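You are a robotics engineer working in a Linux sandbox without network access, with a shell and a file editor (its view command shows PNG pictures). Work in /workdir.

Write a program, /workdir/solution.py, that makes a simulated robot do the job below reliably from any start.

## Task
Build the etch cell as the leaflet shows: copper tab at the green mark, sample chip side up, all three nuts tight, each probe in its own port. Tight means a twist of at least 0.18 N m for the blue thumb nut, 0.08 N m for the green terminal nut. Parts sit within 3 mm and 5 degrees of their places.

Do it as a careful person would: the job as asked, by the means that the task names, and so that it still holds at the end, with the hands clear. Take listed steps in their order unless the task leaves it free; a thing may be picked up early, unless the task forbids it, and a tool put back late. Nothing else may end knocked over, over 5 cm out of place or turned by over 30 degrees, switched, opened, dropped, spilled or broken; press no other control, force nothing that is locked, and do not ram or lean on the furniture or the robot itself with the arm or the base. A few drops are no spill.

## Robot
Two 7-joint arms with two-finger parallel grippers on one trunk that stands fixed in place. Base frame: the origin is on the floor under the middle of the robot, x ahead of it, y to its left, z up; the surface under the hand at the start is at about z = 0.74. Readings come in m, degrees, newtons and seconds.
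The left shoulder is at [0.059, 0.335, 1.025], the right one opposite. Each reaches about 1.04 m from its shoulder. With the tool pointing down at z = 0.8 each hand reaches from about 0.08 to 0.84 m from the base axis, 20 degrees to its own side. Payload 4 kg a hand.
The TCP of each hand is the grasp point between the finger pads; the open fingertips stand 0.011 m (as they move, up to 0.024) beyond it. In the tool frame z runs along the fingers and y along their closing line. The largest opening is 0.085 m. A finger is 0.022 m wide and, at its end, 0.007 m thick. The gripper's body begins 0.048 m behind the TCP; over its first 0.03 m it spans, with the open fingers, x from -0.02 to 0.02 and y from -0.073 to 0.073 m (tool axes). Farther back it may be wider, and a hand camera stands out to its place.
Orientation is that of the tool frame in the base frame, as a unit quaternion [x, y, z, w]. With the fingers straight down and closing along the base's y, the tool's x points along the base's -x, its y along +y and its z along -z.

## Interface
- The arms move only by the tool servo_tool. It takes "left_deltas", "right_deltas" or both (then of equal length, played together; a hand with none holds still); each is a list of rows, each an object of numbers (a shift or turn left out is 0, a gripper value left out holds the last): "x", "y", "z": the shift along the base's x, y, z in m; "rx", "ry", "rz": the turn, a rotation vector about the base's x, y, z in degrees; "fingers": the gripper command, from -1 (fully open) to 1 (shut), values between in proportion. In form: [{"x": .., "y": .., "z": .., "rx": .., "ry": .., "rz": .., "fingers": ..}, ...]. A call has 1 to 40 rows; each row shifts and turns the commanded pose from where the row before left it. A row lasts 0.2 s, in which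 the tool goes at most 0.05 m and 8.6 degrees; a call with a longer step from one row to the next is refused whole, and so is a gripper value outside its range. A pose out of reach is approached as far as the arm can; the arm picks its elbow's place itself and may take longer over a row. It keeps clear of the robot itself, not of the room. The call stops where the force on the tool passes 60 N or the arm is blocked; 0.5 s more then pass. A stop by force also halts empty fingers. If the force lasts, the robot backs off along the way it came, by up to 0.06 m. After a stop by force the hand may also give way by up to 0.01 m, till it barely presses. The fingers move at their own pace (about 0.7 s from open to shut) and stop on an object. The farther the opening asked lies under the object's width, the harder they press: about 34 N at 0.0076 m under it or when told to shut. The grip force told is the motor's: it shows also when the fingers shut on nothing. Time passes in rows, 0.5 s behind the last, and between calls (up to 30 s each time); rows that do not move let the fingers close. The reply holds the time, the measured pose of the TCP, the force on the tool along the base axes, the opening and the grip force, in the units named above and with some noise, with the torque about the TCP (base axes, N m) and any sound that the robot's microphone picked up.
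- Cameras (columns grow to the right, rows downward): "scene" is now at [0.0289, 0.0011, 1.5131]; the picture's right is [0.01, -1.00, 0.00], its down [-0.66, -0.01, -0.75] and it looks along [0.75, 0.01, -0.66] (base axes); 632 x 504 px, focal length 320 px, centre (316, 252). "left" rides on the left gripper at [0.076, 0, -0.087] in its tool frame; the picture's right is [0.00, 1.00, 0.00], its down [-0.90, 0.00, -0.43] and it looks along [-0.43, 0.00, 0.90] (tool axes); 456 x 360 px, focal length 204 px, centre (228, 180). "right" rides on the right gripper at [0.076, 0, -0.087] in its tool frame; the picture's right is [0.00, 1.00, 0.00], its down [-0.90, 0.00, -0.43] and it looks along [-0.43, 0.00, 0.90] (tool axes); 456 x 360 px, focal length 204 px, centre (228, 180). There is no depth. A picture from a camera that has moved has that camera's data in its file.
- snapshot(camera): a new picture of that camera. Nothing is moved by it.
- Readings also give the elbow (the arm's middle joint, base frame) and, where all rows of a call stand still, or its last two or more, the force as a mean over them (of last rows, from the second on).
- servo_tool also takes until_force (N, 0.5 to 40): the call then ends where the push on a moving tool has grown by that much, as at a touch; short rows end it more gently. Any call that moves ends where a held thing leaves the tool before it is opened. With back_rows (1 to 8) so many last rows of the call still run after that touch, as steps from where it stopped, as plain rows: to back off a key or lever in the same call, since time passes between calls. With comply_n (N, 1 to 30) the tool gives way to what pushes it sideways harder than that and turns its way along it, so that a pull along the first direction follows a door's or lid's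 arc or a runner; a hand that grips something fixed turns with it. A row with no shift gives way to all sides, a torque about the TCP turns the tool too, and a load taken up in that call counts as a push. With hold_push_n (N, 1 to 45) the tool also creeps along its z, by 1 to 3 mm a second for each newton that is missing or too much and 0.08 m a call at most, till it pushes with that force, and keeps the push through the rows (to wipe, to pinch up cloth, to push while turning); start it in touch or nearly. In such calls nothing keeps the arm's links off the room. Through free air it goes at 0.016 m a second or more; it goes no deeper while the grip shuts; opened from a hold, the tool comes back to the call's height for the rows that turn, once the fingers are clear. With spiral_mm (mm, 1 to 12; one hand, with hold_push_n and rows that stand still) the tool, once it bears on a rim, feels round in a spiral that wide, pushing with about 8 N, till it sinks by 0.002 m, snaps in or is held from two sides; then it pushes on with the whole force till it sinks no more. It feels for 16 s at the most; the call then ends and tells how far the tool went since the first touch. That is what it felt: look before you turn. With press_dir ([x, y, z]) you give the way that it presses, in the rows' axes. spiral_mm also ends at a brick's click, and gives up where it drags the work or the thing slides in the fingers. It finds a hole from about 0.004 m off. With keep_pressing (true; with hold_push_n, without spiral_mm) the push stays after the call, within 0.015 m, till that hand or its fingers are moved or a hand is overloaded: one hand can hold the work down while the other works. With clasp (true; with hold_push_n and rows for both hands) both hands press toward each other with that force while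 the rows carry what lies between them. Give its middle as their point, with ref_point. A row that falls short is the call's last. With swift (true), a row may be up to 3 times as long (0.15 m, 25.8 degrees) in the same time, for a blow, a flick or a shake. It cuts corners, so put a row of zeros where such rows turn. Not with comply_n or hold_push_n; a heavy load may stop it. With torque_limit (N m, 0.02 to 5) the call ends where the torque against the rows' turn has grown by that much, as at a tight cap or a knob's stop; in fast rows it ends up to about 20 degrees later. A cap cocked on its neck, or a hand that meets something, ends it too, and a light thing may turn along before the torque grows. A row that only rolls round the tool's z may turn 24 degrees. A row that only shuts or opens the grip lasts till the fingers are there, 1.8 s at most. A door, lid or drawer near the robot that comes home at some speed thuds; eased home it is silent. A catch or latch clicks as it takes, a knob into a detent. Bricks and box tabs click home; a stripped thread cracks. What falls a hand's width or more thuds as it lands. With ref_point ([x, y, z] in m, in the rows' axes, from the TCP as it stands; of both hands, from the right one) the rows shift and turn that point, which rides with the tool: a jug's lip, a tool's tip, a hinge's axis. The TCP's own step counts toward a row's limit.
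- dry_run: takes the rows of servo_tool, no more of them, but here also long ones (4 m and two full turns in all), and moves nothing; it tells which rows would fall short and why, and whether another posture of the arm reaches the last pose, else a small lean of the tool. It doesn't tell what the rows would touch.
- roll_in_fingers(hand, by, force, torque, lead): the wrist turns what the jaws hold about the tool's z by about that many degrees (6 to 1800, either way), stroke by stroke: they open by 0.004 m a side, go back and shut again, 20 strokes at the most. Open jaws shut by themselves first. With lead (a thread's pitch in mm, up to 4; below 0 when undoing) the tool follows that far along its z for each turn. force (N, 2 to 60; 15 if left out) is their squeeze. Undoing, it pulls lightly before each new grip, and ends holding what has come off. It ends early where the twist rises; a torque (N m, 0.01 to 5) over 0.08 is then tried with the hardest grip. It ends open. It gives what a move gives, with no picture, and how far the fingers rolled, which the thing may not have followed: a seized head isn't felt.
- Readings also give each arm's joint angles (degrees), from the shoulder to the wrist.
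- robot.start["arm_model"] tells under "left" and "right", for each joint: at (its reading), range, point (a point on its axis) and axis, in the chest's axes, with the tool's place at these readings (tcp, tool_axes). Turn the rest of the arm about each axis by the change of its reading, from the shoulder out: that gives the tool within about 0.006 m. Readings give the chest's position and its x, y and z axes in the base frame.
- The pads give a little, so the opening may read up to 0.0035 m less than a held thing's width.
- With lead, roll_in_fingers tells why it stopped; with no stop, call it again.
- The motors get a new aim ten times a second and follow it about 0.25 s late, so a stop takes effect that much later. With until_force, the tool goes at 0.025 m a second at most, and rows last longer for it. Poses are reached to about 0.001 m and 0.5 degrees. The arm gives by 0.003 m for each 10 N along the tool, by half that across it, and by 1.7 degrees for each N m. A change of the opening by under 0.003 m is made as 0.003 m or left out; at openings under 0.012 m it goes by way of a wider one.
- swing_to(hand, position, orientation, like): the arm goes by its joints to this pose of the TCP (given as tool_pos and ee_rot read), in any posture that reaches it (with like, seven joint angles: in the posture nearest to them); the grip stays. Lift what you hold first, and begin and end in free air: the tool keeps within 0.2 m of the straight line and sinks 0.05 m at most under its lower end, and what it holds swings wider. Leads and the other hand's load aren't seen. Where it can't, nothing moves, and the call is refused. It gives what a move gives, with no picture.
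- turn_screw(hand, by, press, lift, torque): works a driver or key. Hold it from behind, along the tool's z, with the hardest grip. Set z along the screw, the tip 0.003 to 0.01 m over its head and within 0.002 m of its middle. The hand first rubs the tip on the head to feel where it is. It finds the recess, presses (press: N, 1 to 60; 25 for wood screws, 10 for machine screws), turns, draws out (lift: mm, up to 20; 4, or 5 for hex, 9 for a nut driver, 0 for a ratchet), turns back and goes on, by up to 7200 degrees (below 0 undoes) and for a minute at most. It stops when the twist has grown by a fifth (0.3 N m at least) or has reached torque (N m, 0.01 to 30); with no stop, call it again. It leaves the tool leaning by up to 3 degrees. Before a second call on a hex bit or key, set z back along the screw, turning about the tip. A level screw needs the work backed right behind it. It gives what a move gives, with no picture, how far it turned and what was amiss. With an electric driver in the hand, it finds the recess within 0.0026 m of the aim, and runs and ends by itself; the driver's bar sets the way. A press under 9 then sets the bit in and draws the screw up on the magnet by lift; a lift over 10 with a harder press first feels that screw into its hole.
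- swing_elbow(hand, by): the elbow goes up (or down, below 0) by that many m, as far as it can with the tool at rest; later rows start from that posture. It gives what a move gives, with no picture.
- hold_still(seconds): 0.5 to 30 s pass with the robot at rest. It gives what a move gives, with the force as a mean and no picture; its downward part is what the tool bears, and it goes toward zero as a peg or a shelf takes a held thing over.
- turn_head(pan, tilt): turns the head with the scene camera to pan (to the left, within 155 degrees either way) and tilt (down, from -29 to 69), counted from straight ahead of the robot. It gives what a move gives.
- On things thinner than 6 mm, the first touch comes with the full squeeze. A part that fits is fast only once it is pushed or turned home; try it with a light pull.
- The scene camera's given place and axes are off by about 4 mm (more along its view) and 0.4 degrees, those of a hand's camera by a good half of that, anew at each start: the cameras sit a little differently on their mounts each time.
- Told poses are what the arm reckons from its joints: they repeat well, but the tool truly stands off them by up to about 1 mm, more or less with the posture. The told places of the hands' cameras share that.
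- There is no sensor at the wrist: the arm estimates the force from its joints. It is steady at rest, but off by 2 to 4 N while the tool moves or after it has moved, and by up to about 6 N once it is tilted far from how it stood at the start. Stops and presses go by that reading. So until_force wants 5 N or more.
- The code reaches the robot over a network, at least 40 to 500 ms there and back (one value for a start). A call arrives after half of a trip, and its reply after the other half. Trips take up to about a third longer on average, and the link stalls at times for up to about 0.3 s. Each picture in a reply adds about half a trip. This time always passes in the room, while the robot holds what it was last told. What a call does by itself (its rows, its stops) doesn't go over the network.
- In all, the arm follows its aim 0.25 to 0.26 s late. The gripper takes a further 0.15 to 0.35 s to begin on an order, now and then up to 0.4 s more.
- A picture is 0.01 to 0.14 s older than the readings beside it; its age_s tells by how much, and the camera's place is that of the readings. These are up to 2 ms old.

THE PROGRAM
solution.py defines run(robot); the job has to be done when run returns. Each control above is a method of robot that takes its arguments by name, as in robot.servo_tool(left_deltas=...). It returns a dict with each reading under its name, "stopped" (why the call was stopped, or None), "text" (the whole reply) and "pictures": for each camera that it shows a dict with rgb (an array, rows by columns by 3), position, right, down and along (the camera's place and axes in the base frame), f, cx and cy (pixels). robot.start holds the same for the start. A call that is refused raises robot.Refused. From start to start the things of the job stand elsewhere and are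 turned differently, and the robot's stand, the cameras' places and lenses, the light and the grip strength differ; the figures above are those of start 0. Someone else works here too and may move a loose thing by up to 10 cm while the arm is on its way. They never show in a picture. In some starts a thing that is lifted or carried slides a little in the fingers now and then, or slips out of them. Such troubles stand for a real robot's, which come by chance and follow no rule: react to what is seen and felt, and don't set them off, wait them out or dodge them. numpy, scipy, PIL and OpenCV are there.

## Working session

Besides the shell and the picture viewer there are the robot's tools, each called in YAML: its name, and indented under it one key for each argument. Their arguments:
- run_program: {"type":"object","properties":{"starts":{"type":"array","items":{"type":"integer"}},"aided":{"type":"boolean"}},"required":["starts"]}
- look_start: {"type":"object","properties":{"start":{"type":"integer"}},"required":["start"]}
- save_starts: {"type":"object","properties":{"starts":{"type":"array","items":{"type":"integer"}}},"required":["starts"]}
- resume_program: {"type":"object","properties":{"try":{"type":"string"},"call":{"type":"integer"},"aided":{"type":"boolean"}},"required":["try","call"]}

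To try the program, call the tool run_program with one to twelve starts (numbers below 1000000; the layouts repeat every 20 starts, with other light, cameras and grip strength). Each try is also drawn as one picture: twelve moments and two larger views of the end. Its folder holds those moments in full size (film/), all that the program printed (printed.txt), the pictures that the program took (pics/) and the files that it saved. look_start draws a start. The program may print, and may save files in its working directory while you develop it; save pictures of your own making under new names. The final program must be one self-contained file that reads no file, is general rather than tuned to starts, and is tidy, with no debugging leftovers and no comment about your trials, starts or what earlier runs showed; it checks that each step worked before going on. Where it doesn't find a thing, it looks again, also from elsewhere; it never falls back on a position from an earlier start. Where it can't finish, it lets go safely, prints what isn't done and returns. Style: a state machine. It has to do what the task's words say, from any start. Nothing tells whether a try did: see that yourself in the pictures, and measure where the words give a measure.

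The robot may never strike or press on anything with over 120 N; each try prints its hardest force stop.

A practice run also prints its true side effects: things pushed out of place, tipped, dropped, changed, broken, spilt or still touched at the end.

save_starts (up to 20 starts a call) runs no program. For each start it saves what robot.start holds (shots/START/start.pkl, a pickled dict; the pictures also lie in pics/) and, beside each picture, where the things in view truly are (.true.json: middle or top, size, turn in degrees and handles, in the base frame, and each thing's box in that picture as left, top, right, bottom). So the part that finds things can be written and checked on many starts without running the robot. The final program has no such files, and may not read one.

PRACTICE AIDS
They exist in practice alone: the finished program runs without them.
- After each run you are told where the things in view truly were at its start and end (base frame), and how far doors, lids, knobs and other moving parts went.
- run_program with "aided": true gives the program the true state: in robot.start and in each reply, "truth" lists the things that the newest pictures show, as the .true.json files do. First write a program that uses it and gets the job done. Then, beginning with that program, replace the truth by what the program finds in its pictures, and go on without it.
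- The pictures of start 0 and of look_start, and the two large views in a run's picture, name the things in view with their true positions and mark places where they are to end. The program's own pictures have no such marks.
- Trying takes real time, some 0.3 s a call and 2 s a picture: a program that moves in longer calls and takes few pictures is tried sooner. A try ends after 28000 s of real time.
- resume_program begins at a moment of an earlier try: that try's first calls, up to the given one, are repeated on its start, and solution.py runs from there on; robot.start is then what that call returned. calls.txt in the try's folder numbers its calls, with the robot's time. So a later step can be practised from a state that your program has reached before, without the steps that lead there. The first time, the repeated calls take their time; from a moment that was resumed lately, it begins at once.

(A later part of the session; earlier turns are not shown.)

```bash
cd /workdir; cat src/d_plan.py; cat src/e_world.py
```

```text
# ---------------------------------------------------------------------------------------------
# Choosing a grasp
# ---------------------------------------------------------------------------------------------

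FINGER_GAP = 5.0        # on each side of a part, with the fingers open round it
CRAMPED_GAP = 3.0       # where there is no room for more
LIFT = 55.0
ANY_PITCH, CAMERA_ABOVE, IN_LINE = range(-180, 180, 5), range(-25, 90, 5), range(1)


def room_among(things, points, padding=0.0):
    """The smallest gap between the points and the things, each taken as a column that stands on the table."""
    padding = np.broadcast_to(padding, len(points))
    if np.any(points[:, 2] - padding < TABLE_Z + 0.5):
        return 0.0
    room = 20.0
    for thing in things:
        hull = carry(thing.pose, thing.kind.hull())
        near = np.all((points > (*hull.min(axis=0)[:2] - 30, 0)) & (points < hull.max(axis=0) + 30), axis=1)
        if not near.any():
            continue
        if isinstance(thing.kind, Round):
            middle = hull.mean(axis=0)
            gaps = norm((points[near] - middle)[:, :2], axis=1) - norm((hull - middle)[:, :2], axis=1).max()
            columns = [(gaps, points[near, 2] - hull[:, 2].max())]
        else:
            x, y, z = carry(inv(thing.pose), points[near]).T
            columns = [(np.hypot((abs(x - box.x) - box.length / 2).clip(0), (abs(y - box.y) - box.width / 2).clip(0)),
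                        z - box.top) for box in thing.kind.boxes]
        for gaps, heights in columns:
            room = np.min((gaps - padding[near])[heights - padding[near] < 0.5], initial=room)
    return room


def hand_room(things, tool, width, gap=FINGER_GAP):
    """The room that the hand has there, with the fingers shut on this width or open round it."""
    return min(room_among(things, carry(tool, points), padding) for points, padding in map(hand_points, (width, width + 2 * gap)))


def part_room(things, kind, pose):
    """The room round a part that rests at this pose."""
    points = carry(pose, kind.hull() if isinstance(kind, Round) else edge_samples(kind)[0])
    points[:, 2] = points[:, 2].clip(min=underside(kind, pose) + 2)
    return room_among(things, points)


@dataclass
class Plan:
    hand: Hand
    grip: np.ndarray    # the tool's pose in the part's frame
    start: np.ndarray   # the part's pose as it is taken
    goal: np.ndarray    # and as it is let go
    gap: float          # between each open finger and the part


@dataclass(eq=False)
class Target:
    """Where a part may be put."""
    poses: list
    entry: float = 0.0
    lowest_tips: float = TIP_GAP    # over the part's lowest point
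    pitches: range = ANY_PITCH      # of the tool against a round part's axis; over 0 the camera is on the upper side


def stances(hand, poses, grip, lift):
    """Those of the part's poses at which the arm can hold it by this grip, each with a cost, the best first."""
    result = []
    for pose in poses:
        tool = pose @ grip
        if tool[2, 2] > -0.33:
            continue
        lean, roll = hand.attitude(tool)
        reach = norm(hand.arm(raised(tool, lift)))
        outward = -tool[:3, 2] @ heading(bearing(hand.arm(tool)))
        if 300 < reach < REACH and 20 < roll < 270 and outward < 0.5:
            leaning = norm(lean) / 10 + (max(norm(lean) - 45, 0) / 12) ** 2 + 4 * max(outward, 0)
            result.append((leaning + (abs(roll - 110) / 70) ** 2 + max(reach - 695, 0) / 10, pose))
    return sorted(result, key=lambda stance: stance[0])


def grip_band(kind):
    """The middle and the half height of the band of the part's side that the fingers may take."""
    low, high = (kind.low, kind.high) if isinstance(kind, Round) else (kind.boxes[0].bottom, kind.boxes[0].top)
    half = min(high - low, 20) / 2
    return high - half, half


def grips(kind, target):
    """Grips that have the edge of the fingertips at the middle of the band, each with a cost."""
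    middle, _ = grip_band(kind)
    if isinstance(kind, Round):
        sites, pitches = [(0, 0)], target.pitches
    else:
        sites = product((-27, 27) if kind is COPPER else (-24, -12, 0, 12, 24), (0, 180))
        pitches = range(-65, 66, 5) if kind is OVERTURNED_LID else np.arange(-25, 25.1, 2.5)
    for (x, yaw), pitch in product(sites, pitches):
        yield abs(x) / 10, tool_pose((x, 0, middle), yaw, pitch) @ frame((0, 0, -fingertip(kind.width)))


def deepest(kind, pose, grip, lowest_tips):
    """How much deeper the grip can be before the fingertips come too near to what the part rests on."""
    tool = pose @ grip
    tips = carry(tool, [(x, 0, fingertip(kind.width)) for x in (-PAD_HALF, PAD_HALF)])
    return (tips[:, 2].min() - underside(kind, pose) - lowest_tips) / -tool[2, 2]


def overlap(kind, grip):
    """Over what height the pads bear on the part's side."""
    middle, half = grip_band(kind)
    tips = carry(grip, (0, 0, fingertip(kind.width)))
    xs = (0,) if isinstance(kind, Round) else tips[0] + np.linspace(-9, 9, 7)
    x, _, z = carry(inv(grip), [(x, 0, middle + z) for x in xs for z in np.linspace(-half, half, 81)]).T
    return 2 * half * np.mean((abs(x) < PAD_HALF - 1.5) & (z < fingertip(kind.width)))


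def roomiest(options, grip, kind, things, gap=FINGER_GAP):
    """The cheapest of the stances in which the hand has room, with its cost."""
    best = (np.inf, None)
    for cost, pose in options:
        if cost >= best[0]:
            break
        room = hand_room(things, pose @ grip, kind.width, gap)
        if isinstance(kind, Slab):
            points, padding = hand_points(kind.width + 2 * gap)
            room = min(room, 2 * room_among([Thing(kind, pose)], carry(pose @ grip, points), padding))
        if room > 0.5:
            best = min(best, (cost + 0.6 * max(8 - room, 0) + 8 * max(1.8 - room, 0), pose), key=lambda stance: stance[0])
    return best


def plan_moves(thing, target, hands, obstacles, gap=FINGER_GAP):
    """Ways for one hand to take the thing to the target, the best first."""
    kind = thing.kind
    starts = [thing.pose] if isinstance(kind, Slab) else spun(thing.pose)
    shifts = (0,) if isinstance(kind, Slab) or target.pitches == IN_LINE else (0, -3, 3, -5, 5, -7, 7)
    options = []
    for hand, (grip_cost, shallow) in product(hands, list(grips(kind, target))):
        picks = stances(hand, starts, shallow, LIFT)
        places = picks and stances(hand, target.poses, shallow, target.entry + 15)
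        for shift in shifts if places else ():
            grip = shallow @ frame((shift, 0, 0))
            depth = min(grip_band(kind)[1], deepest(kind, picks[0][1], grip, TIP_GAP),
                        deepest(kind, places[0][1], grip, target.lowest_tips))
            for less in (0, 2, 4):
                deep = grip @ frame((0, 0, depth - less))
                bearing_height = overlap(kind, deep)
                if bearing_height > 1.9:
                    cost = grip_cost + abs(shift) / 3 + less / 2 + 20 / bearing_height
                    options.append((cost + picks[0][0] + places[0][0], cost, hand, deep, picks, places))
    found = []
    for bound, cost, hand, grip, picks, places in sorted(options, key=lambda option: option[0]):
        while found and found[0][0] <= bound:
            yield found.pop(0)[1]
        pick_cost, start = roomiest(picks, grip, kind, obstacles, gap)
        place_cost, goal = roomiest(places if start is not None else (), grip, kind, obstacles)
        if goal is not None:
            found.append((cost + pick_cost + place_cost, Plan(hand, grip, start, goal, gap)))
            found.sort(key=lambda entry: entry[0])
    yield from (plan for _, plan in found)


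def drag_shifts(thing, obstacles, length, enough):
    """Shifts of the thing by this length, the best first: away from other things till it has enough room, then toward the robot."""
    def merit(shift):
        rooms = [part_room(obstacles, thing.kind, shifted(thing.pose, share * shift)) for share in (0.25, 0.5, 1)]
        return np.minimum(rooms, enough).sum() - 0.2 * norm((thing.pose[:3, 3] + shift)[:2] - (450, 0))

    return sorted((length * heading(way) for way in range(0, 360, 15)), key=merit, reverse=True)


def plan_drags(thing, shifts, hands, obstacles):
    """Ways to draw the thing along under the shut fingertips: a hand, its pose on the thing, and one of the shifts."""
    kind, pose = thing.kind, thing.pose
    if isinstance(kind, Round):
        top = carry(pose, [circle(kind.width / 2, z) for z in (kind.low, kind.high)])[..., 2].max()
        spots = [(*middle_of(kind, pose)[:2], top)]
    else:
        spots = carry(pose, [(x, 0, kind.boxes[0].top) for x in (-24, 24)])
    places = [place for spot in spots for place in spun(level(spot))]
    options = []
    for pitch, roll, x, y in product(range(-30, 31, 15), range(-30, 31, 15), (-8, 0, 8), (-5, 0, 5)):
        grip = DOWN @ frame(turn=(roll, pitch, 0)) @ frame((-x, -y, -fingertip(0)))
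        corners = carry(grip, list(product((-PAD_HALF, PAD_HALF), (-7, 7), (fingertip(0),))))
        if corners[:, 2].min() > -1.6:      # the point x, y of the fingertips is all but their lowest
            options += [(cost + np.hypot(x, y) / 8, hand, place @ grip)
                        for hand in hands for cost, place in stances(hand, places, grip, LIFT)]
    options.sort(key=lambda option: option[0])
    for shift, (_, hand, tool) in product(shifts, options):
        if all(hand_room(obstacles, shifted(tool, share * shift), 0, 0) > 1 for share in (0, 0.5, 1)):
            yield hand, tool, shift


def spun(pose):
    """The poses in which a round part looks the same; in finer steps if it lies, for the hand then leans by them."""
    return [pose @ level((0, 0, 0), yaw) for yaw in np.arange(0, 360, 7.5 if abs(pose[2, 2]) < 0.5 else 15)]


def tipping(kind, flat, lean):
    """The poses in which a slab stands on one end, turned so far from lying flat that it tips over onto its other side."""
    poses = [flat @ level((0, 0, 0), way) @ frame(turn=(0, end * lean, 0)) for way in range(0, 360, 15) for end in (-1, 1)]
    return [raised(pose, flat[2, 3] - underside(kind, pose)) for pose in poses]


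def free_spot(base, obstacles, radius):
    """A place on the bare table in front of the base, for both hands."""
    def merit(spot):
        ring = np.vstack([circle(r, TABLE_Z + 1) for r in np.arange(0, radius + 1, 15)]) + (*spot, 0)
        return 20 * room_among(obstacles, ring) - norm(spot - base[:2, 3]) - abs(spot[1]) / 2

    return max((np.array(spot, float) for spot in product(range(370, 500, 20), range(-180, 181, 30))), key=merit)


# ---------------------------------------------------------------------------------------------
# What is where
# ---------------------------------------------------------------------------------------------

# The quality from which a fit is believed. Standing probes show only their heads, and the black one little contrast.
GOOD_SLAB, GOOD_ROUND, GOOD_FALLEN, GOOD_PROBE, GOOD_BLACK_PROBE = 0.72, 0.8, 0.75, 0.65, 0.35


def believed(kind, fit, expected=False):
    """Whether the fit is good enough; less will do where the part was expected."""
    if isinstance(kind, Slab):
        good = GOOD_SLAB
    elif tilt_of(fit.pose) > 50:
        good = GOOD_FALLEN
    else:
        good = GOOD_BLACK_PROBE if kind is BLACK_PROBE else GOOD_PROBE if kind in PROBES else GOOD_ROUND
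    return fit.quality > good * (0.75 if expected else 1) and underside(kind, fit.pose) > TABLE_Z - 6


def inside(point, thing):
    """Whether the point lies well within the thing's outline, and well under its top."""
    x, y, z = carry(inv(thing.pose), point)
    return any(min(box.length / 2 - abs(x - box.x), box.width / 2 - abs(y - box.y), box.top - z) > 7 for box in thing.kind.boxes)


class World:
    def __init__(self):
        self.base, self.plate_tray, self.cell_tray = Thing(BASE), Thing(PLATE_TRAY), Thing(CELL_TRAY)
        self.parts = [Thing(step.kind) for step in STEPS]
        self.refuted = []       # parts that seemed to be somewhere, but were not found there from close by

    def things(self, but=None):
        """All things whose places are known."""
        things = [self.base, self.plate_tray, self.cell_tray, Thing(LEAFLET, self.cell_tray.pose), *self.parts]
        return [thing for thing in things if thing.pose is not None and thing is not but]

    def screens(self, but=None):
        """The things that can hide others."""
        return [thing for thing in self.things(but) if thing.kind is not LEAFLET]

    def top(self, but=None):
        return max((carry(thing.pose, thing.kind.hull())[:, 2].max() for thing in self.screens(but)), default=TABLE_Z)

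    def host(self, step):
        return next(thing for thing in (self.base, *self.parts) if thing.kind.name == step.host.name)

    def seat(self, step, like=None):
        """Where the step's part belongs; of the ways round that it may lie, the one nearest to a given pose."""
        seat = self.host(step).pose @ frame(step.seat)
        if like is None:
            return seat
        if isinstance(step.kind, Round):
            return level(seat[:3, 3], yaw_of(like))
        return max((seat @ level((0, 0, 0), turn) for turn in step.kind.turns), key=lambda pose: pose[:3, 0] @ like[:3, 0])

    def move_base(self, pose):
        for thing in self.parts:
            if thing.seated:
                thing.pose = pose @ inv(self.base.pose) @ thing.pose
        self.base.pose = pose

    # Searching pictures

    def find_base(self, views):
        """Finds the base anywhere, and tells its ends apart by the green mark. Where it was, it may be partly covered."""
        guesses = [(pose, 0.0) for pose in slab_candidates(BASE, views, TABLE_Z)]
        guesses += [(self.base.pose, 0.1)] * (self.base.pose is not None)
        fits = [Fit(fit.pose, fit.quality + credit) for pose, credit in guesses
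                for fit in [fit_edges(BASE, pose, views, (10, 10, 3, 0, 0, 5))]]
        mark = np.array(list(product(np.linspace(-15, 15, 7), (-72, -70), (20,))))
        for fit in sorted(fits, key=lambda f: -f.quality):
            for pose in (fit.pose, fit.pose @ level((0, 0, 0), 180)):
                green = np.concatenate([GREEN.match(view.colours(carry(pose, mark))) for view in views])
                if fit.quality > 0.55 and green.sum() > max(5, 0.3 * len(green)):
                    self.move_base(pose)
                    return True
        return False

    def find_trays(self, views):
        """Finds the trays on either side of the base; their fittings stand at the far end."""
        for pose in reversed(slab_candidates(CELL_TRAY, views, TABLE_Z)):
            tray = self.plate_tray if pose[1, 3] > self.base.pose[1, 3] else self.cell_tray
            fit = fit_edges(tray.kind, pose if pose[0, 1] > 0 else pose @ level((0, 0, 0), 180), views, (10, 10, 0, 0, 0, 5))
            if fit.quality > 0.5:
                tray.pose = fit.pose

    def find_all(self, views):
        """Finds the trays and the loose parts. A probe that wasn't seen is first sought in a free slot of the rack."""
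        self.find_trays(views)
        loose = [thing for thing in self.parts if not thing.seated]
        for thing in loose:
            thing.pose = None
        for thing in sorted(loose, key=lambda thing: (isinstance(thing.kind, Round), thing.kind is not BODY)):
            (self.find_in_slots if thing.kind in PROBES else self.find)(thing, views)
        for thing in loose:
            if thing.kind in PROBES and thing.pose is None:
                thing.pose = next((slot for slot in self.slots() if not self.taken(thing.kind, slot)), None)

    def slots(self):
        """Where a probe may stand: in the rack, or in a port of the lid."""
        rack = [] if self.cell_tray.pose is None else [self.cell_tray.pose @ frame((x, RACK.y, RACK.top - 44)) for x in RACK_X]
        return rack + [self.seat(step) for step in STEPS if step.kind in PROBES and self.host(step).seated]

    def find(self, thing, views):
        """Looks for a loose part anywhere in the pictures; returns whether it was found."""
        kind, thing.pose = thing.kind, None
        if isinstance(kind, Slab):
            return self.find_slab(thing, views)
        if kind in PROBES and self.find_in_slots(thing, views):
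            return True
        guesses = (centred_at(kind, point) for z in (755, 790, 850) for point in round_candidates(kind, views, z))
        guesses = sorted((guess for guess in guesses if not self.taken(kind, guess)), key=lambda guess: self.doubts(kind, guess))
        return self.accept(thing, (self.fit(thing, guess, views) for guess in guesses))

    def find_slab(self, thing, views):
        """Looks for a slab on the table and the trays first, then higher up on the cell."""
        def merit(fit):
            return fit.quality - 0.1 * self.doubts(thing.kind, fit.pose)

        fits = []
        for z in range(12, 100, 20):
            tier = [self.fit(thing, guess, views) for guess in slab_candidates(thing.kind, views, TABLE_Z + z)]
            fits += [fit for fit in tier if self.plausible(thing.kind, fit)]
            if any(merit(fit) > 0.83 for fit in fits):
                break
        return self.accept(thing, sorted(fits, key=merit, reverse=True))

    def doubts(self, kind, pose):
        """How often such a part was sought there in vain."""
        return sum(other.kind is kind and apart(other.pose, pose) < 30 for other in self.refuted)

    def find_in_slots(self, thing, views):
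        fits = [self.fit_in_slot(thing, slot, views) for slot in self.slots()]
        return self.accept(thing, sorted(fits, key=lambda fit: -fit.quality))

    def accept(self, thing, fits):
        """Gives the thing the pose of the first plausible fit; returns whether there was one."""
        thing.pose = next((fit.pose for fit in fits if self.plausible(thing.kind, fit)), None)
        return thing.pose is not None

    def plausible(self, kind, fit):
        afloat = isinstance(kind, Round) and room_among(self.things(), carry(raised(fit.pose, -15), kind.hull())) > 3
        return believed(kind, fit) and in_workspace(fit.pose[:3, 3]) and not afloat and not self.taken(kind, fit.pose)

    def taken(self, kind, pose):
        """Whether a part at this pose would be inside something, or where another part of its sort is."""
        point = middle_of(kind, pose)
        return any(inside(point, thing) for thing in self.things() if isinstance(thing.kind, Slab)) or any(
            isinstance(other.kind, type(kind)) and norm(middle_of(other.kind, other.pose) - point) < 11
            for other in self.parts if other.pose is not None)

    def fit(self, thing, guess, views):
        """Fits a loose part that is within a centimetre of the guess."""
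        kind, others = thing.kind, self.screens(but=thing)
        if isinstance(kind, Slab):
            fit = best_of(fit_slab(side, guess, views, [other for other in others if other.kind is BODY])
                          for side in (LID_SIDES if kind in LID_SIDES else [kind]))
            return Fit(self.rested(kind, fit.pose), fit.quality)
        point = middle_of(kind, guess)
        for slot in self.slots() if kind in PROBES else ():
            if norm((slot[:3, 3] - point)[:2]) < 40 and believed(kind, fit := self.fit_in_slot(thing, slot, views)):
                return fit
        views = nearest_views(views, point, others)
        fit = fit_any_way_up(kind, point, views, others) if views else Fit(guess, 0.0)
        return Fit(self.rested(kind, fit.pose), fit.quality)

    def fit_in_slot(self, thing, slot, views):
        kind, others = thing.kind, [other for other in self.screens() if other.kind not in PROBES]
        views = nearest_views(views, middle_of(kind, slot), others)
        return confirmed(kind, fit_round(kind, slot, views, (3, 3, 0, 0, 0, 0), others), views)

    @staticmethod
    def rested(kind, pose):
        """The pose, set level on the table, a tray's floor or its rails if it is all but there."""
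        axis = pose[:3, 2]
        for way, slack in ((UP, 1.5), (-UP, 8), (heading(bearing(axis)), 12)):
            turn = turn_onto(axis, way)
            if norm(turn) < slack:
                pose = turned(pose, turn, middle_of(kind, pose))
                gap = min((TABLE_Z + floor - underside(kind, pose) for floor in (0, TRAY_FLOOR, RAIL_TOP)), key=abs)
                return raised(pose, gap) if abs(gap) < 3 else pose
        return pose

    # Following the cell

    def sight_cell(self, view, carried=(), doubt=3.0):
        """Measures the base anew, with what is on it; returns whether it was seen. doubt tells how far it may be off."""
        guess, others = at_height(self.base.pose, TABLE_Z), [*self.screens(but=self.base), *carried]
        fit = best_of(fit_edges(BASE, guess, [view], (doubt, doubt, 0.3, 0, 0, doubt / 3), spans, others, known=True)
                      for spans in (NARROW, WIDE)[:1 + (doubt > 1)])
        if believed(BASE, fit):
            self.move_base(fit.pose)
        return believed(BASE, fit)

    def sight_host(self, step, view, carried):
        """Measures where the part that guides this step lies within its play."""
        host = self.host(step)
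        if host is not self.base:
            fit = fit_edges(host.kind, host.pose, [view], (0.4, 0.4, 0, 0, 0, 0.3), NARROW,
                            [*self.screens(but=host), *carried])
            if believed(host.kind, fit):
                host.pose = fit.pose

    def fit_in_seat(self, step, thing, views, height=0.0):
        """The part's fit if it is seen this high over the step's seat; else None."""
        kind, place, others = step.kind, raised(self.seat(step), height), self.screens(but=thing)
        if isinstance(kind, Slab):
            fit = fit_edges(kind, place, views, (1, 1, 3, 1, 2, 1), others=[t for t in others if t.kind in PROBES])
        else:
            fit = fit_edges(FILLED_WINDOW if kind is CHIP else kind, place, views, (1, 1, 3, 3, 3, 0), (4, *NARROW), others)
        there = believed(kind, fit, expected=True) and norm((fit.pose - place)[:3, 3]) < 3 and tilt_of(fit.pose) < 5
        return fit if there else None

    def sight_on_stud(self, step, thing, views):
        """Whether a nut is seen on its stud, screwed down or not."""
        fits = [fit for share in (0, 0.5, 1) if (fit := self.fit_in_seat(step, thing, views, share * step.thread.length))]
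        if fits:
            thing.pose = best_of(fits).pose
        return bool(fits)

    def sight_seated(self, step, thing, views):
        """Whether the part is seen in the step's seat. If so, it takes on the seat's axes, whichever way round it lies."""
        fit, seat = self.fit_in_seat(step, thing, views), self.seat(step)
        if fit is None or step.kind is CHIP and not shows_chip(seat, views):
            return False
        if step.kind is LID and lid_side(raised(seat, 3), views) is OVERTURNED_LID:
            return False
        thing.kind, thing.seated = step.kind, True
        thing.pose = at_height(level(fit.pose[:3, 3], yaw_of(fit.pose)), seat[2, 3])
        return True
```

```bash
cd /workdir; ls runs/046_start1178 runs/046_start1086; cat runs/046_start1178/printed.txt | head -40; sed -n 436,482p runs/046_start1178/calls.txt | cut -c1-260; echo; cat runs/046_start1086/printed.txt | head -60
```

```text
runs/046_start1086:
calls.txt
film
film.png
pics
printed.txt
solution.py

runs/046_start1178:
calls.txt
film
film.png
pics
printed.txt
solution.py
blue thumb nut: the right hand did not get where it was sent: stopped in row 29 (right hand): the held thing left the tool; the commanded pose is now the measured one
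blue thumb nut: looking for it
blue thumb nut: the right hand did not get where it was sent: it fell short
blue thumb nut: the right hand did not get where it was sent: it fell short
blue thumb nut: the right hand did not get where it was sent: it fell short
blue thumb nut: the right hand did not get where it was sent: it fell short
blue thumb nut: the right hand did not get where it was sent: it fell short
blue thumb nut: the right hand did not get where it was sent: it fell short
blue thumb nut: the right hand did not get where it was sent: it fell short
blue thumb nut: the right hand did not get where it was sent: it fell short
blue thumb nut: the right hand did not get where it was sent: it fell short
While getting clear: the right hand did not get where it was sent: it fell short
Not done: blue thumb nut, green terminal nut, grey lid, yellow probe, black probe, blue probe, red probe.
436 915.0 s snapshot
437 917.1 s servo_tool
438 918.5 s servo_tool
439 920.0 s servo_tool
440 922.0 s servo_tool
441 923.1 s hold_still
442 923.3 s snapshot
443 930.2 s servo_tool
444 931.9 s servo_tool
445 939.0 s servo_tool
446 940.1 s hold_still
447 940.2 s snapshot
448 944.1 s servo_tool
449 945.3 s hold_still
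450 945.4 s snapshot
451 948.7 s servo_tool
452 951.0 s servo_tool
453 952.1 s hold_still
454 952.3 s snapshot
455 956.4 s servo_tool
456 957.5 s hold_still
457 957.6 s snapshot
458 959.1 s dry_run
459 960.7 s servo_tool
460 965.6 s servo_tool
461 966.7 s hold_still
462 966.8 s snapshot
463 969.0 s servo_tool
464 970.4 s servo_tool
465 971.6 s servo_tool
466 973.7 s servo_tool
467 974.8 s hold_still
468 974.9 s snapshot
469 978.1 s servo_tool
470 979.5 s servo_tool
471 980.9 s servo_tool
472 981.8 s servo_tool
473 982.6 s servo_tool
474 983.5 s servo_tool
475 984.3 s servo_tool
476 985.1 s servo_tool
477 986.0 s servo_tool
478 986.8 s servo_tool
479 987.6 s servo_tool
480 996.3 s swing_to

beige sample plate: looking for it
orange ring: it is no longer where it was seen
orange ring: looking for it
blue thumb nut: the screwing was stopped: the grip shut on nothing
blue thumb nut: the right hand did not get where it was sent: stopped in row 6 (right hand): the held thing left the tool; the commanded pose is now the measured one
blue thumb nut: looking for it
blue thumb nut: looking for it
blue thumb nut: the right hand did not get where it was sent: stopped in row 7 (right hand): the arm was blocked; the commanded pose is now the measured one
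blue thumb nut: the right hand did not get where it was sent: stopped in row 6 (right hand): the arm was blocked; the commanded pose is now the measured one
blue thumb nut: the right hand did not get where it was sent: stopped in row 6 (right hand): the arm was blocked; the commanded pose is now the measured one
blue thumb nut: the right hand did not get where it was sent: stopped in row 6 (right hand): the arm was blocked; the commanded pose is now the measured one
blue thumb nut: the right hand did not get where it was sent: stopped in row 6 (right hand): the arm was blocked; the commanded pose is now the measured one
blue thumb nut: the right hand did not get where it was sent: stopped in row 6 (right hand): the arm was blocked; the commanded pose is now the measured one
blue thumb nut: the right hand did not get where it was sent: stopped in row 4 (right hand): the held thing left the tool; the commanded pose is now the measured one
blue thumb nut: looking for it
green terminal nut: looking for it
green terminal nut: no way was found to take it
green terminal nut: no way was found to take it
green terminal nut: no way was found to take it
green terminal nut: no way was found to take it
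green terminal nut: no way was found to take it
green terminal nut: no way was found to take it
green terminal nut: no way was found to take it
green terminal nut: no way was found to take it
green terminal nut: no way was found to take it
green terminal nut: no way was found to take it
Not done: green terminal nut, grey lid, yellow probe, black probe, blue probe, red probe.
```

View /workdir/runs/046_start1086/film.png

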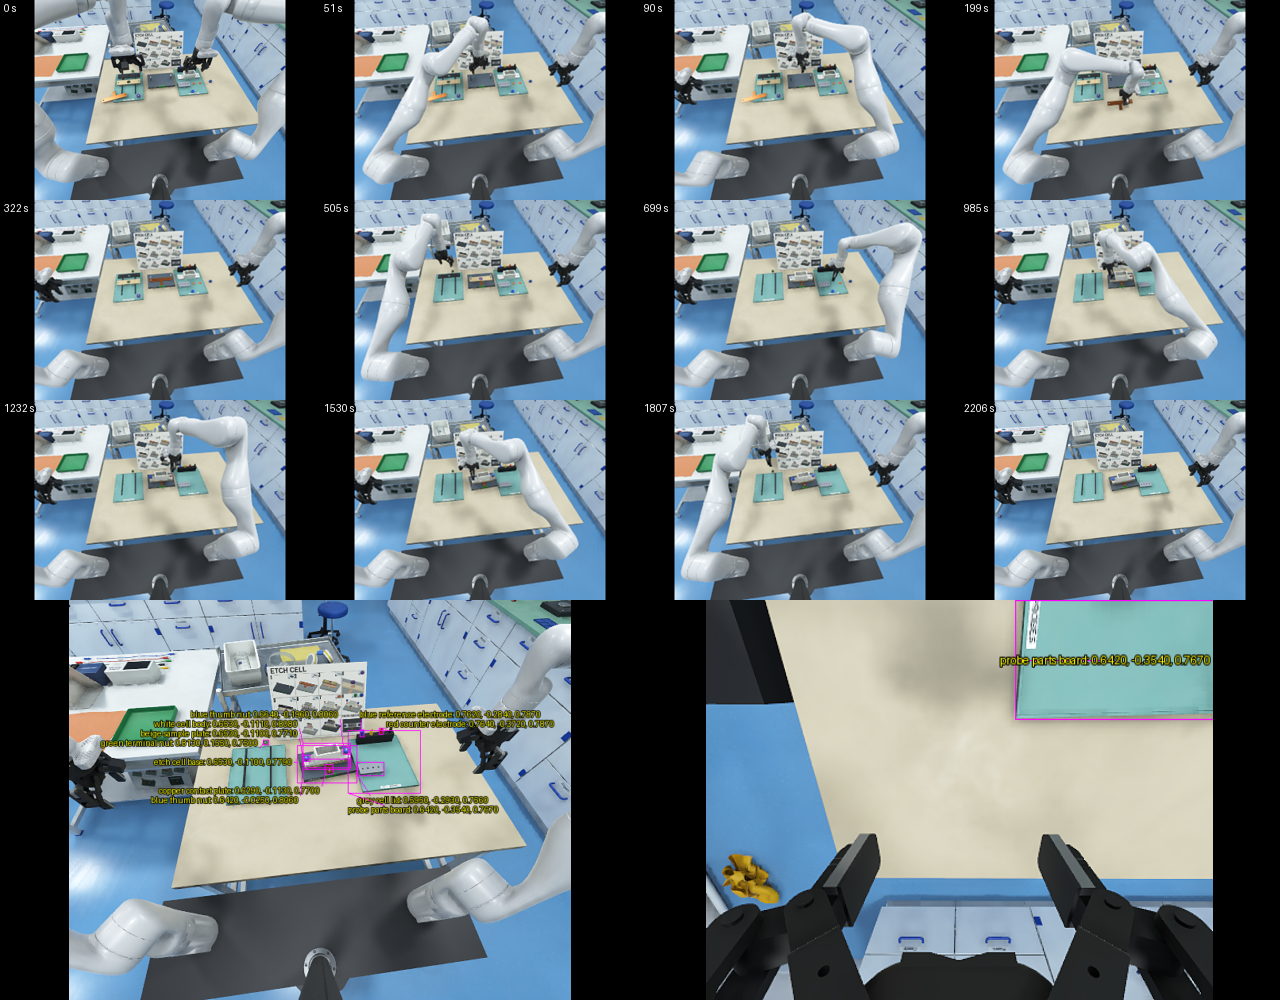

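```bash
cd /workdir; R=runs/046_start1086; wc -l $R/calls.txt; awk '{printf "%s:%s:%s ", $1,$2,substr($4,1,5)}' $R/calls.txt | fold -w 220 | sed -n '28,80p'; ls $R/pics | head -5; ls $R/pics | wc -l; ls $R/film; cat $R/pics/$(ls $R/pics | grep json | sed -n 100p)
```

```text
860 runs/046_start1086/calls.txt
.5:servo 383:757.8:hold_ 384:758.1:snaps 385:759.2:dry_r 386:761.0:servo 387:764.0:servo 388:765.3:hold_ 389:765.6:snaps 390:768.0:servo 391:769.6:servo 392:771.2:servo 393:773.6:servo 394:774.9:hold_ 395:775.2:snaps 396
:780.0:servo 397:781.2:hold_ 398:781.5:snaps 399:784.3:servo 400:785.6:hold_ 401:785.9:snaps 402:787.1:servo 403:788.4:hold_ 404:788.7:snaps 405:789.8:servo 406:791.1:hold_ 407:791.4:snaps 408:794.0:servo 409:795.3:hold_
 410:795.6:snaps 411:797.6:servo 412:799.0:servo 413:800.5:servo 414:801.9:servo 415:803.4:servo 416:805.2:servo 417:808.7:servo 418:810.0:hold_ 419:810.4:snaps 420:814.7:servo 421:816.0:hold_ 422:816.3:snaps 423:817.5:s
ervo 424:822.2:servo 425:823.5:hold_ 426:823.8:snaps 427:828.2:servo 428:829.5:hold_ 429:829.8:snaps 430:830.8:dry_r 431:832.6:servo 432:835.2:servo 433:836.5:hold_ 434:836.9:snaps 435:839.2:servo 436:840.8:servo 437:842
.5:servo 438:844.7:servo 439:845.9:hold_ 440:846.3:snaps 441:851.1:servo 442:853.7:servo 443:855.0:hold_ 444:855.3:snaps 445:857.9:servo 446:859.2:hold_ 447:859.5:snaps 448:860.7:servo 449:862.0:hold_ 450:862.3:snaps 451
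:863.4:servo 452:864.8:hold_ 453:865.1:snaps 454:867.8:servo 455:869.1:hold_ 456:869.4:snaps 457:870.5:servo 458:872.4:servo 459:874.7:servo 460:876.0:servo 461:925.9:roll_ 462:926.9:servo 463:935.0:servo 464:985.2:roll_
 465:986.2:servo 466:994.3:servo 467:1053.0:roll_ 468:1054.1:servo 469:1061.1:servo 470:1074.6:roll_ 471:1076.2:servo 472:1077.8:servo 473:1079.4:servo 474:1081.0:servo 475:1083.7:servo 476:1085.1:hold_ 477:1085.4:snaps 
478:1089.8:servo 479:1091.1:hold_ 480:1091.4:snaps 481:1092.7:servo 482:1098.5:servo 483:1099.8:hold_ 484:1100.1:snaps 485:1104.3:servo 486:1105.6:hold_ 487:1105.9:snaps 488:1107.7:dry_r 489:1109.3:servo 490:1114.0:servo
 491:1115.2:hold_ 492:1115.5:snaps 493:1117.9:servo 494:1119.5:servo 495:1121.0:servo 496:1123.2:servo 497:1124.5:hold_ 498:1124.8:snaps 499:1133.7:servo 500:1135.0:hold_ 501:1135.3:snaps 502:1137.7:servo 503:1139.5:serv
o 504:1141.5:servo 505:1143.2:servo 506:1145.0:servo 507:1146.9:servo 508:1151.8:servo 509:1153.2:hold_ 510:1153.5:snaps 511:1157.9:servo 512:1159.2:hold_ 513:1159.5:snaps 514:1161.2:dry_r 515:1163.2:servo 516:1167.5:ser
vo 517:1168.7:hold_ 518:1169.0:snaps 519:1171.4:servo 520:1173.0:servo 521:1174.4:servo 522:1176.6:servo 523:1178.0:hold_ 524:1178.3:snaps 525:1185.8:servo 526:1187.1:hold_ 527:1187.4:snaps 528:1189.7:servo 529:1191.8:se
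rvo 530:1193.2:servo 531:1194.8:servo 532:1196.6:servo 533:1198.5:servo 534:1201.7:servo 535:1203.1:hold_ 536:1203.4:snaps 537:1207.8:servo 538:1209.1:hold_ 539:1209.3:snaps 540:1210.4:dry_r 541:1212.0:servo 542:1215.6:s
ervo 543:1216.9:hold_ 544:1217.2:snaps 545:1219.7:servo 546:1221.2:servo 547:1222.7:servo 548:1224.9:servo 549:1226.2:hold_ 550:1226.6:snaps 551:1229.7:servo 552:1232.4:servo 553:1233.7:hold_ 554:1234.0:snaps 555:1236.5:
servo 556:1237.8:hold_ 557:1238.1:snaps 558:1241.3:servo 559:1242.6:hold_ 560:1242.9:snaps 561:1244.1:servo 562:1245.9:servo 563:1248.3:servo 564:1249.5:servo 565:1300.3:roll_ 566:1301.6:servo 567:1309.4:servo 568:1360.4
:roll_ 569:1361.9:servo 570:1369.7:servo 571:1418.9:roll_ 572:1420.6:servo 573:1422.2:servo 574:1423.4:servo 575:1425.2:servo 576:1427.5:servo 577:1428.7:hold_ 578:1429.1:snaps 579:1433.5:servo 580:1434.9:hold_ 581:1435.
2:snaps 582:1451.4:dry_r 583:1453.3:servo 584:1457.3:servo 585:1458.6:hold_ 586:1459.0:snaps 587:1461.3:servo 588:1463.1:servo 589:1464.5:servo 590:1466.1:servo 591:1467.8:servo 592:1469.5:servo 593:1471.1:servo 594:1474
.7:servo 595:1475.9:hold_ 596:1476.3:snaps 597:1480.5:servo 598:1481.7:hold_ 599:1482.0:snaps 600:1485.3:servo 601:1487.7:servo 602:1489.0:hold_ 603:1489.4:snaps 604:1493.6:servo 605:1494.9:hold_ 606:1495.2:snaps 607:149
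9.5:servo 608:1504.6:servo 609:1505.9:hold_ 610:1506.3:snaps 611:1510.7:servo 612:1512.0:hold_ 613:1512.3:snaps 614:1513.4:dry_r 615:1515.0:servo 616:1517.8:servo 617:1519.1:hold_ 618:1519.4:snaps 619:1521.8:servo 620:15
23.5:servo 621:1524.9:servo 622:1527.7:servo 623:1530.2:servo 624:1532.7:servo 625:1535.2:servo 626:1537.8:servo 627:1540.3:servo 628:1541.8:servo 629:1546.8:swing 630:1547.7:servo 631:1552.2:servo 632:1553.5:hold_ 633:1
553.8:snaps 634:1556.5:servo 635:1557.8:hold_ 636:1558.1:snaps 637:1560.7:servo 638:1562.0:hold_ 639:1562.2:snaps 640:1564.7:servo 641:1566.1:hold_ 642:1566.3:snaps 643:1573.9:swing 644:1575.9:servo 645:1580.3:servo 646:
1581.6:hold_ 647:1581.9:snaps 648:1584.4:servo 649:1585.7:hold_ 650:1586.1:snaps 651:1588.6:servo 652:1589.8:hold_ 653:1590.1:snaps 654:1592.7:servo 655:1594.0:hold_ 656:1594.2:snaps 657:1625.3:servo 658:1628.0:servo 659
:1629.3:hold_ 660:1629.6:snaps 661:1633.9:servo 662:1635.2:hold_ 663:1635.6:snaps 664:1640.3:servo 665:1642.5:servo 666:1643.8:hold_ 667:1644.1:snaps 668:1648.3:servo 669:1649.6:hold_ 670:1649.9:snaps 671:1651.8:servo 67
2:1654.6:servo 673:1655.9:hold_ 674:1656.2:snaps 675:1660.8:servo 676:1662.8:servo 677:1664.1:servo 678:1707.4:roll_ 679:1709.0:servo 680:1714.5:servo 681:1730.2:roll_ 682:1731.8:servo 683:1733.4:servo 684:1734.8:servo 6
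85:1736.7:servo 686:1739.5:servo 687:1740.8:hold_ 688:1741.1:snaps 689:1745.5:servo 690:1746.7:hold_ 691:1747.1:snaps 692:1753.1:servo 693:1756.0:servo 694:1757.3:hold_ 695:1757.6:snaps 696:1761.5:servo 697:1762.8:hold_ 
698:1763.2:snaps 699:1767.1:servo 700:1768.5:hold_ 701:1768.8:snaps 702:1772.7:servo 703:1774.0:hold_ 704:1774.5:snaps 705:1785.6:swing 706:1786.7:servo 707:1791.3:servo 708:1792.6:hold_ 709:1792.9:snaps 710:1797.3:servo
 711:1798.6:hold_ 712:1798.9:snaps 713:1807.5:servo 714:1810.0:servo 715:1811.3:hold_ 716:1811.6:snaps 717:1815.9:servo 718:1817.2:hold_ 719:1817.6:snaps 720:1825.4:servo 721:1830.5:servo 722:1831.8:hold_ 723:1832.1:snap
s 724:1836.5:servo 725:1837.7:hold_ 726:1838.2:snaps 727:1847.2:servo 728:1853.9:servo 729:1855.2:hold_ 730:1855.5:snaps 731:1858.1:servo 732:1859.4:hold_ 733:1859.7:snaps 734:1862.1:servo 735:1863.4:hold_ 736:1863.8:sna
ps 737:1866.4:servo 738:1867.7:hold_ 739:1868.0:snaps 740:1878.3:swing 741:1879.3:servo 742:1884.9:servo 743:1886.3:hold_ 744:1886.6:snaps 745:1889.1:servo 746:1890.4:hold_ 747:1890.7:snaps 748:1893.1:servo 749:1894.4:ho
ld_ 750:1894.7:snaps 751:1897.4:servo 752:1898.7:hold_ 753:1899.0:snaps 754:1937.3:swing 755:1938.3:servo 756:1943.0:servo 757:1944.2:hold_ 758:1944.5:snaps 759:1948.9:servo 760:1950.2:hold_ 761:1950.6:snaps 762:1959.9:s
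ervo 763:1962.6:servo 764:1963.9:hold_ 765:1964.3:snaps 766:1968.6:servo 767:1969.9:hold_ 768:1970.2:snaps 769:1979.5:servo 770:1984.8:servo 771:1986.0:hold_ 772:1986.3:snaps 773:1990.7:servo 774:1992.0:hold_ 775:1992.4:
snaps 776:2002.2:servo 777:2006.0:servo 778:2007.3:hold_ 779:2007.7:snaps 780:2010.3:servo 781:2011.7:hold_ 782:2012.0:snaps 783:2014.3:servo 784:2015.6:hold_ 785:2016.0:snaps 786:2018.3:servo 787:2019.6:hold_ 788:2020.0
:snaps 789:2024.1:swing 790:2025.1:servo 791:2029.5:servo 792:2030.8:hold_ 793:2031.3:snaps 794:2033.9:servo 795:2035.2:hold_ 796:2035.5:snaps 797:2037.8:servo 798:2039.1:hold_ 799:2039.4:snaps 800:2041.8:servo 801:2043.
1:hold_ 802:2043.4:snaps 803:2059.4:swing 804:2060.5:servo 805:2065.3:servo 806:2066.6:hold_ 807:2066.9:snaps 808:2071.3:servo 809:2072.6:hold_ 810:2072.9:snaps 811:2081.9:servo 812:2084.5:servo 813:2085.8:hold_ 814:2086
.1:snaps 815:2090.4:servo 816:2091.8:hold_ 817:2092.2:snaps 818:2101.4:servo 819:2106.4:servo 820:2107.7:hold_ 821:2108.1:snaps 822:2112.4:servo 823:2113.8:hold_ 824:2114.1:snaps 825:2123.7:servo 826:2126.8:servo 827:212
8.1:hold_ 828:2128.4:snaps 829:2131.0:servo 830:2132.3:hold_ 831:2132.6:snaps 832:2135.0:servo 833:2136.5:hold_ 834:2136.8:snaps 835:2139.3:servo 836:2140.5:hold_ 837:2140.8:snaps 838:2144.8:swing 839:2145.9:servo 840:21
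50.2:servo 841:2151.6:hold_ 842:2151.9:snaps 843:2154.6:servo 844:2155.8:hold_ 845:2156.2:snaps 846:2158.5:servo 847:2159.8:hold_ 848:2160.2:snaps 849:2162.7:servo 850:2164.0:hold_ 851:2164.3:snaps 852:2179.3:swing 853:2
180.3:servo 854:2184.9:servo 855:2186.2:hold_ 856:2186.6:snaps 857:2191.0:servo 858:2192.3:hold_ 859:2192.6:snaps 860:2205.4:swing 000_left.json
000_left.png
000_right.json
000_right.png
000_scene.json
406
00_0s.png
01_51s.png
02_90s.png
03_199s.png
04_322s.png
05_505s.png
06_699s.png
07_985s.png
08_1232s.png
09_1530s.png
10_1807s.png
11_2206s.png
{"position": [0.669, -0.1023, 0.9216], "right": [1.0, 0.0007, -0.0021], "down": [0.0015, -0.9053, 0.4247], "along": [-0.0016, -0.4247, -0.9053], "f": 204.3, "cx": 228.0, "cy": 180.0, "age_s": 0.028}
```

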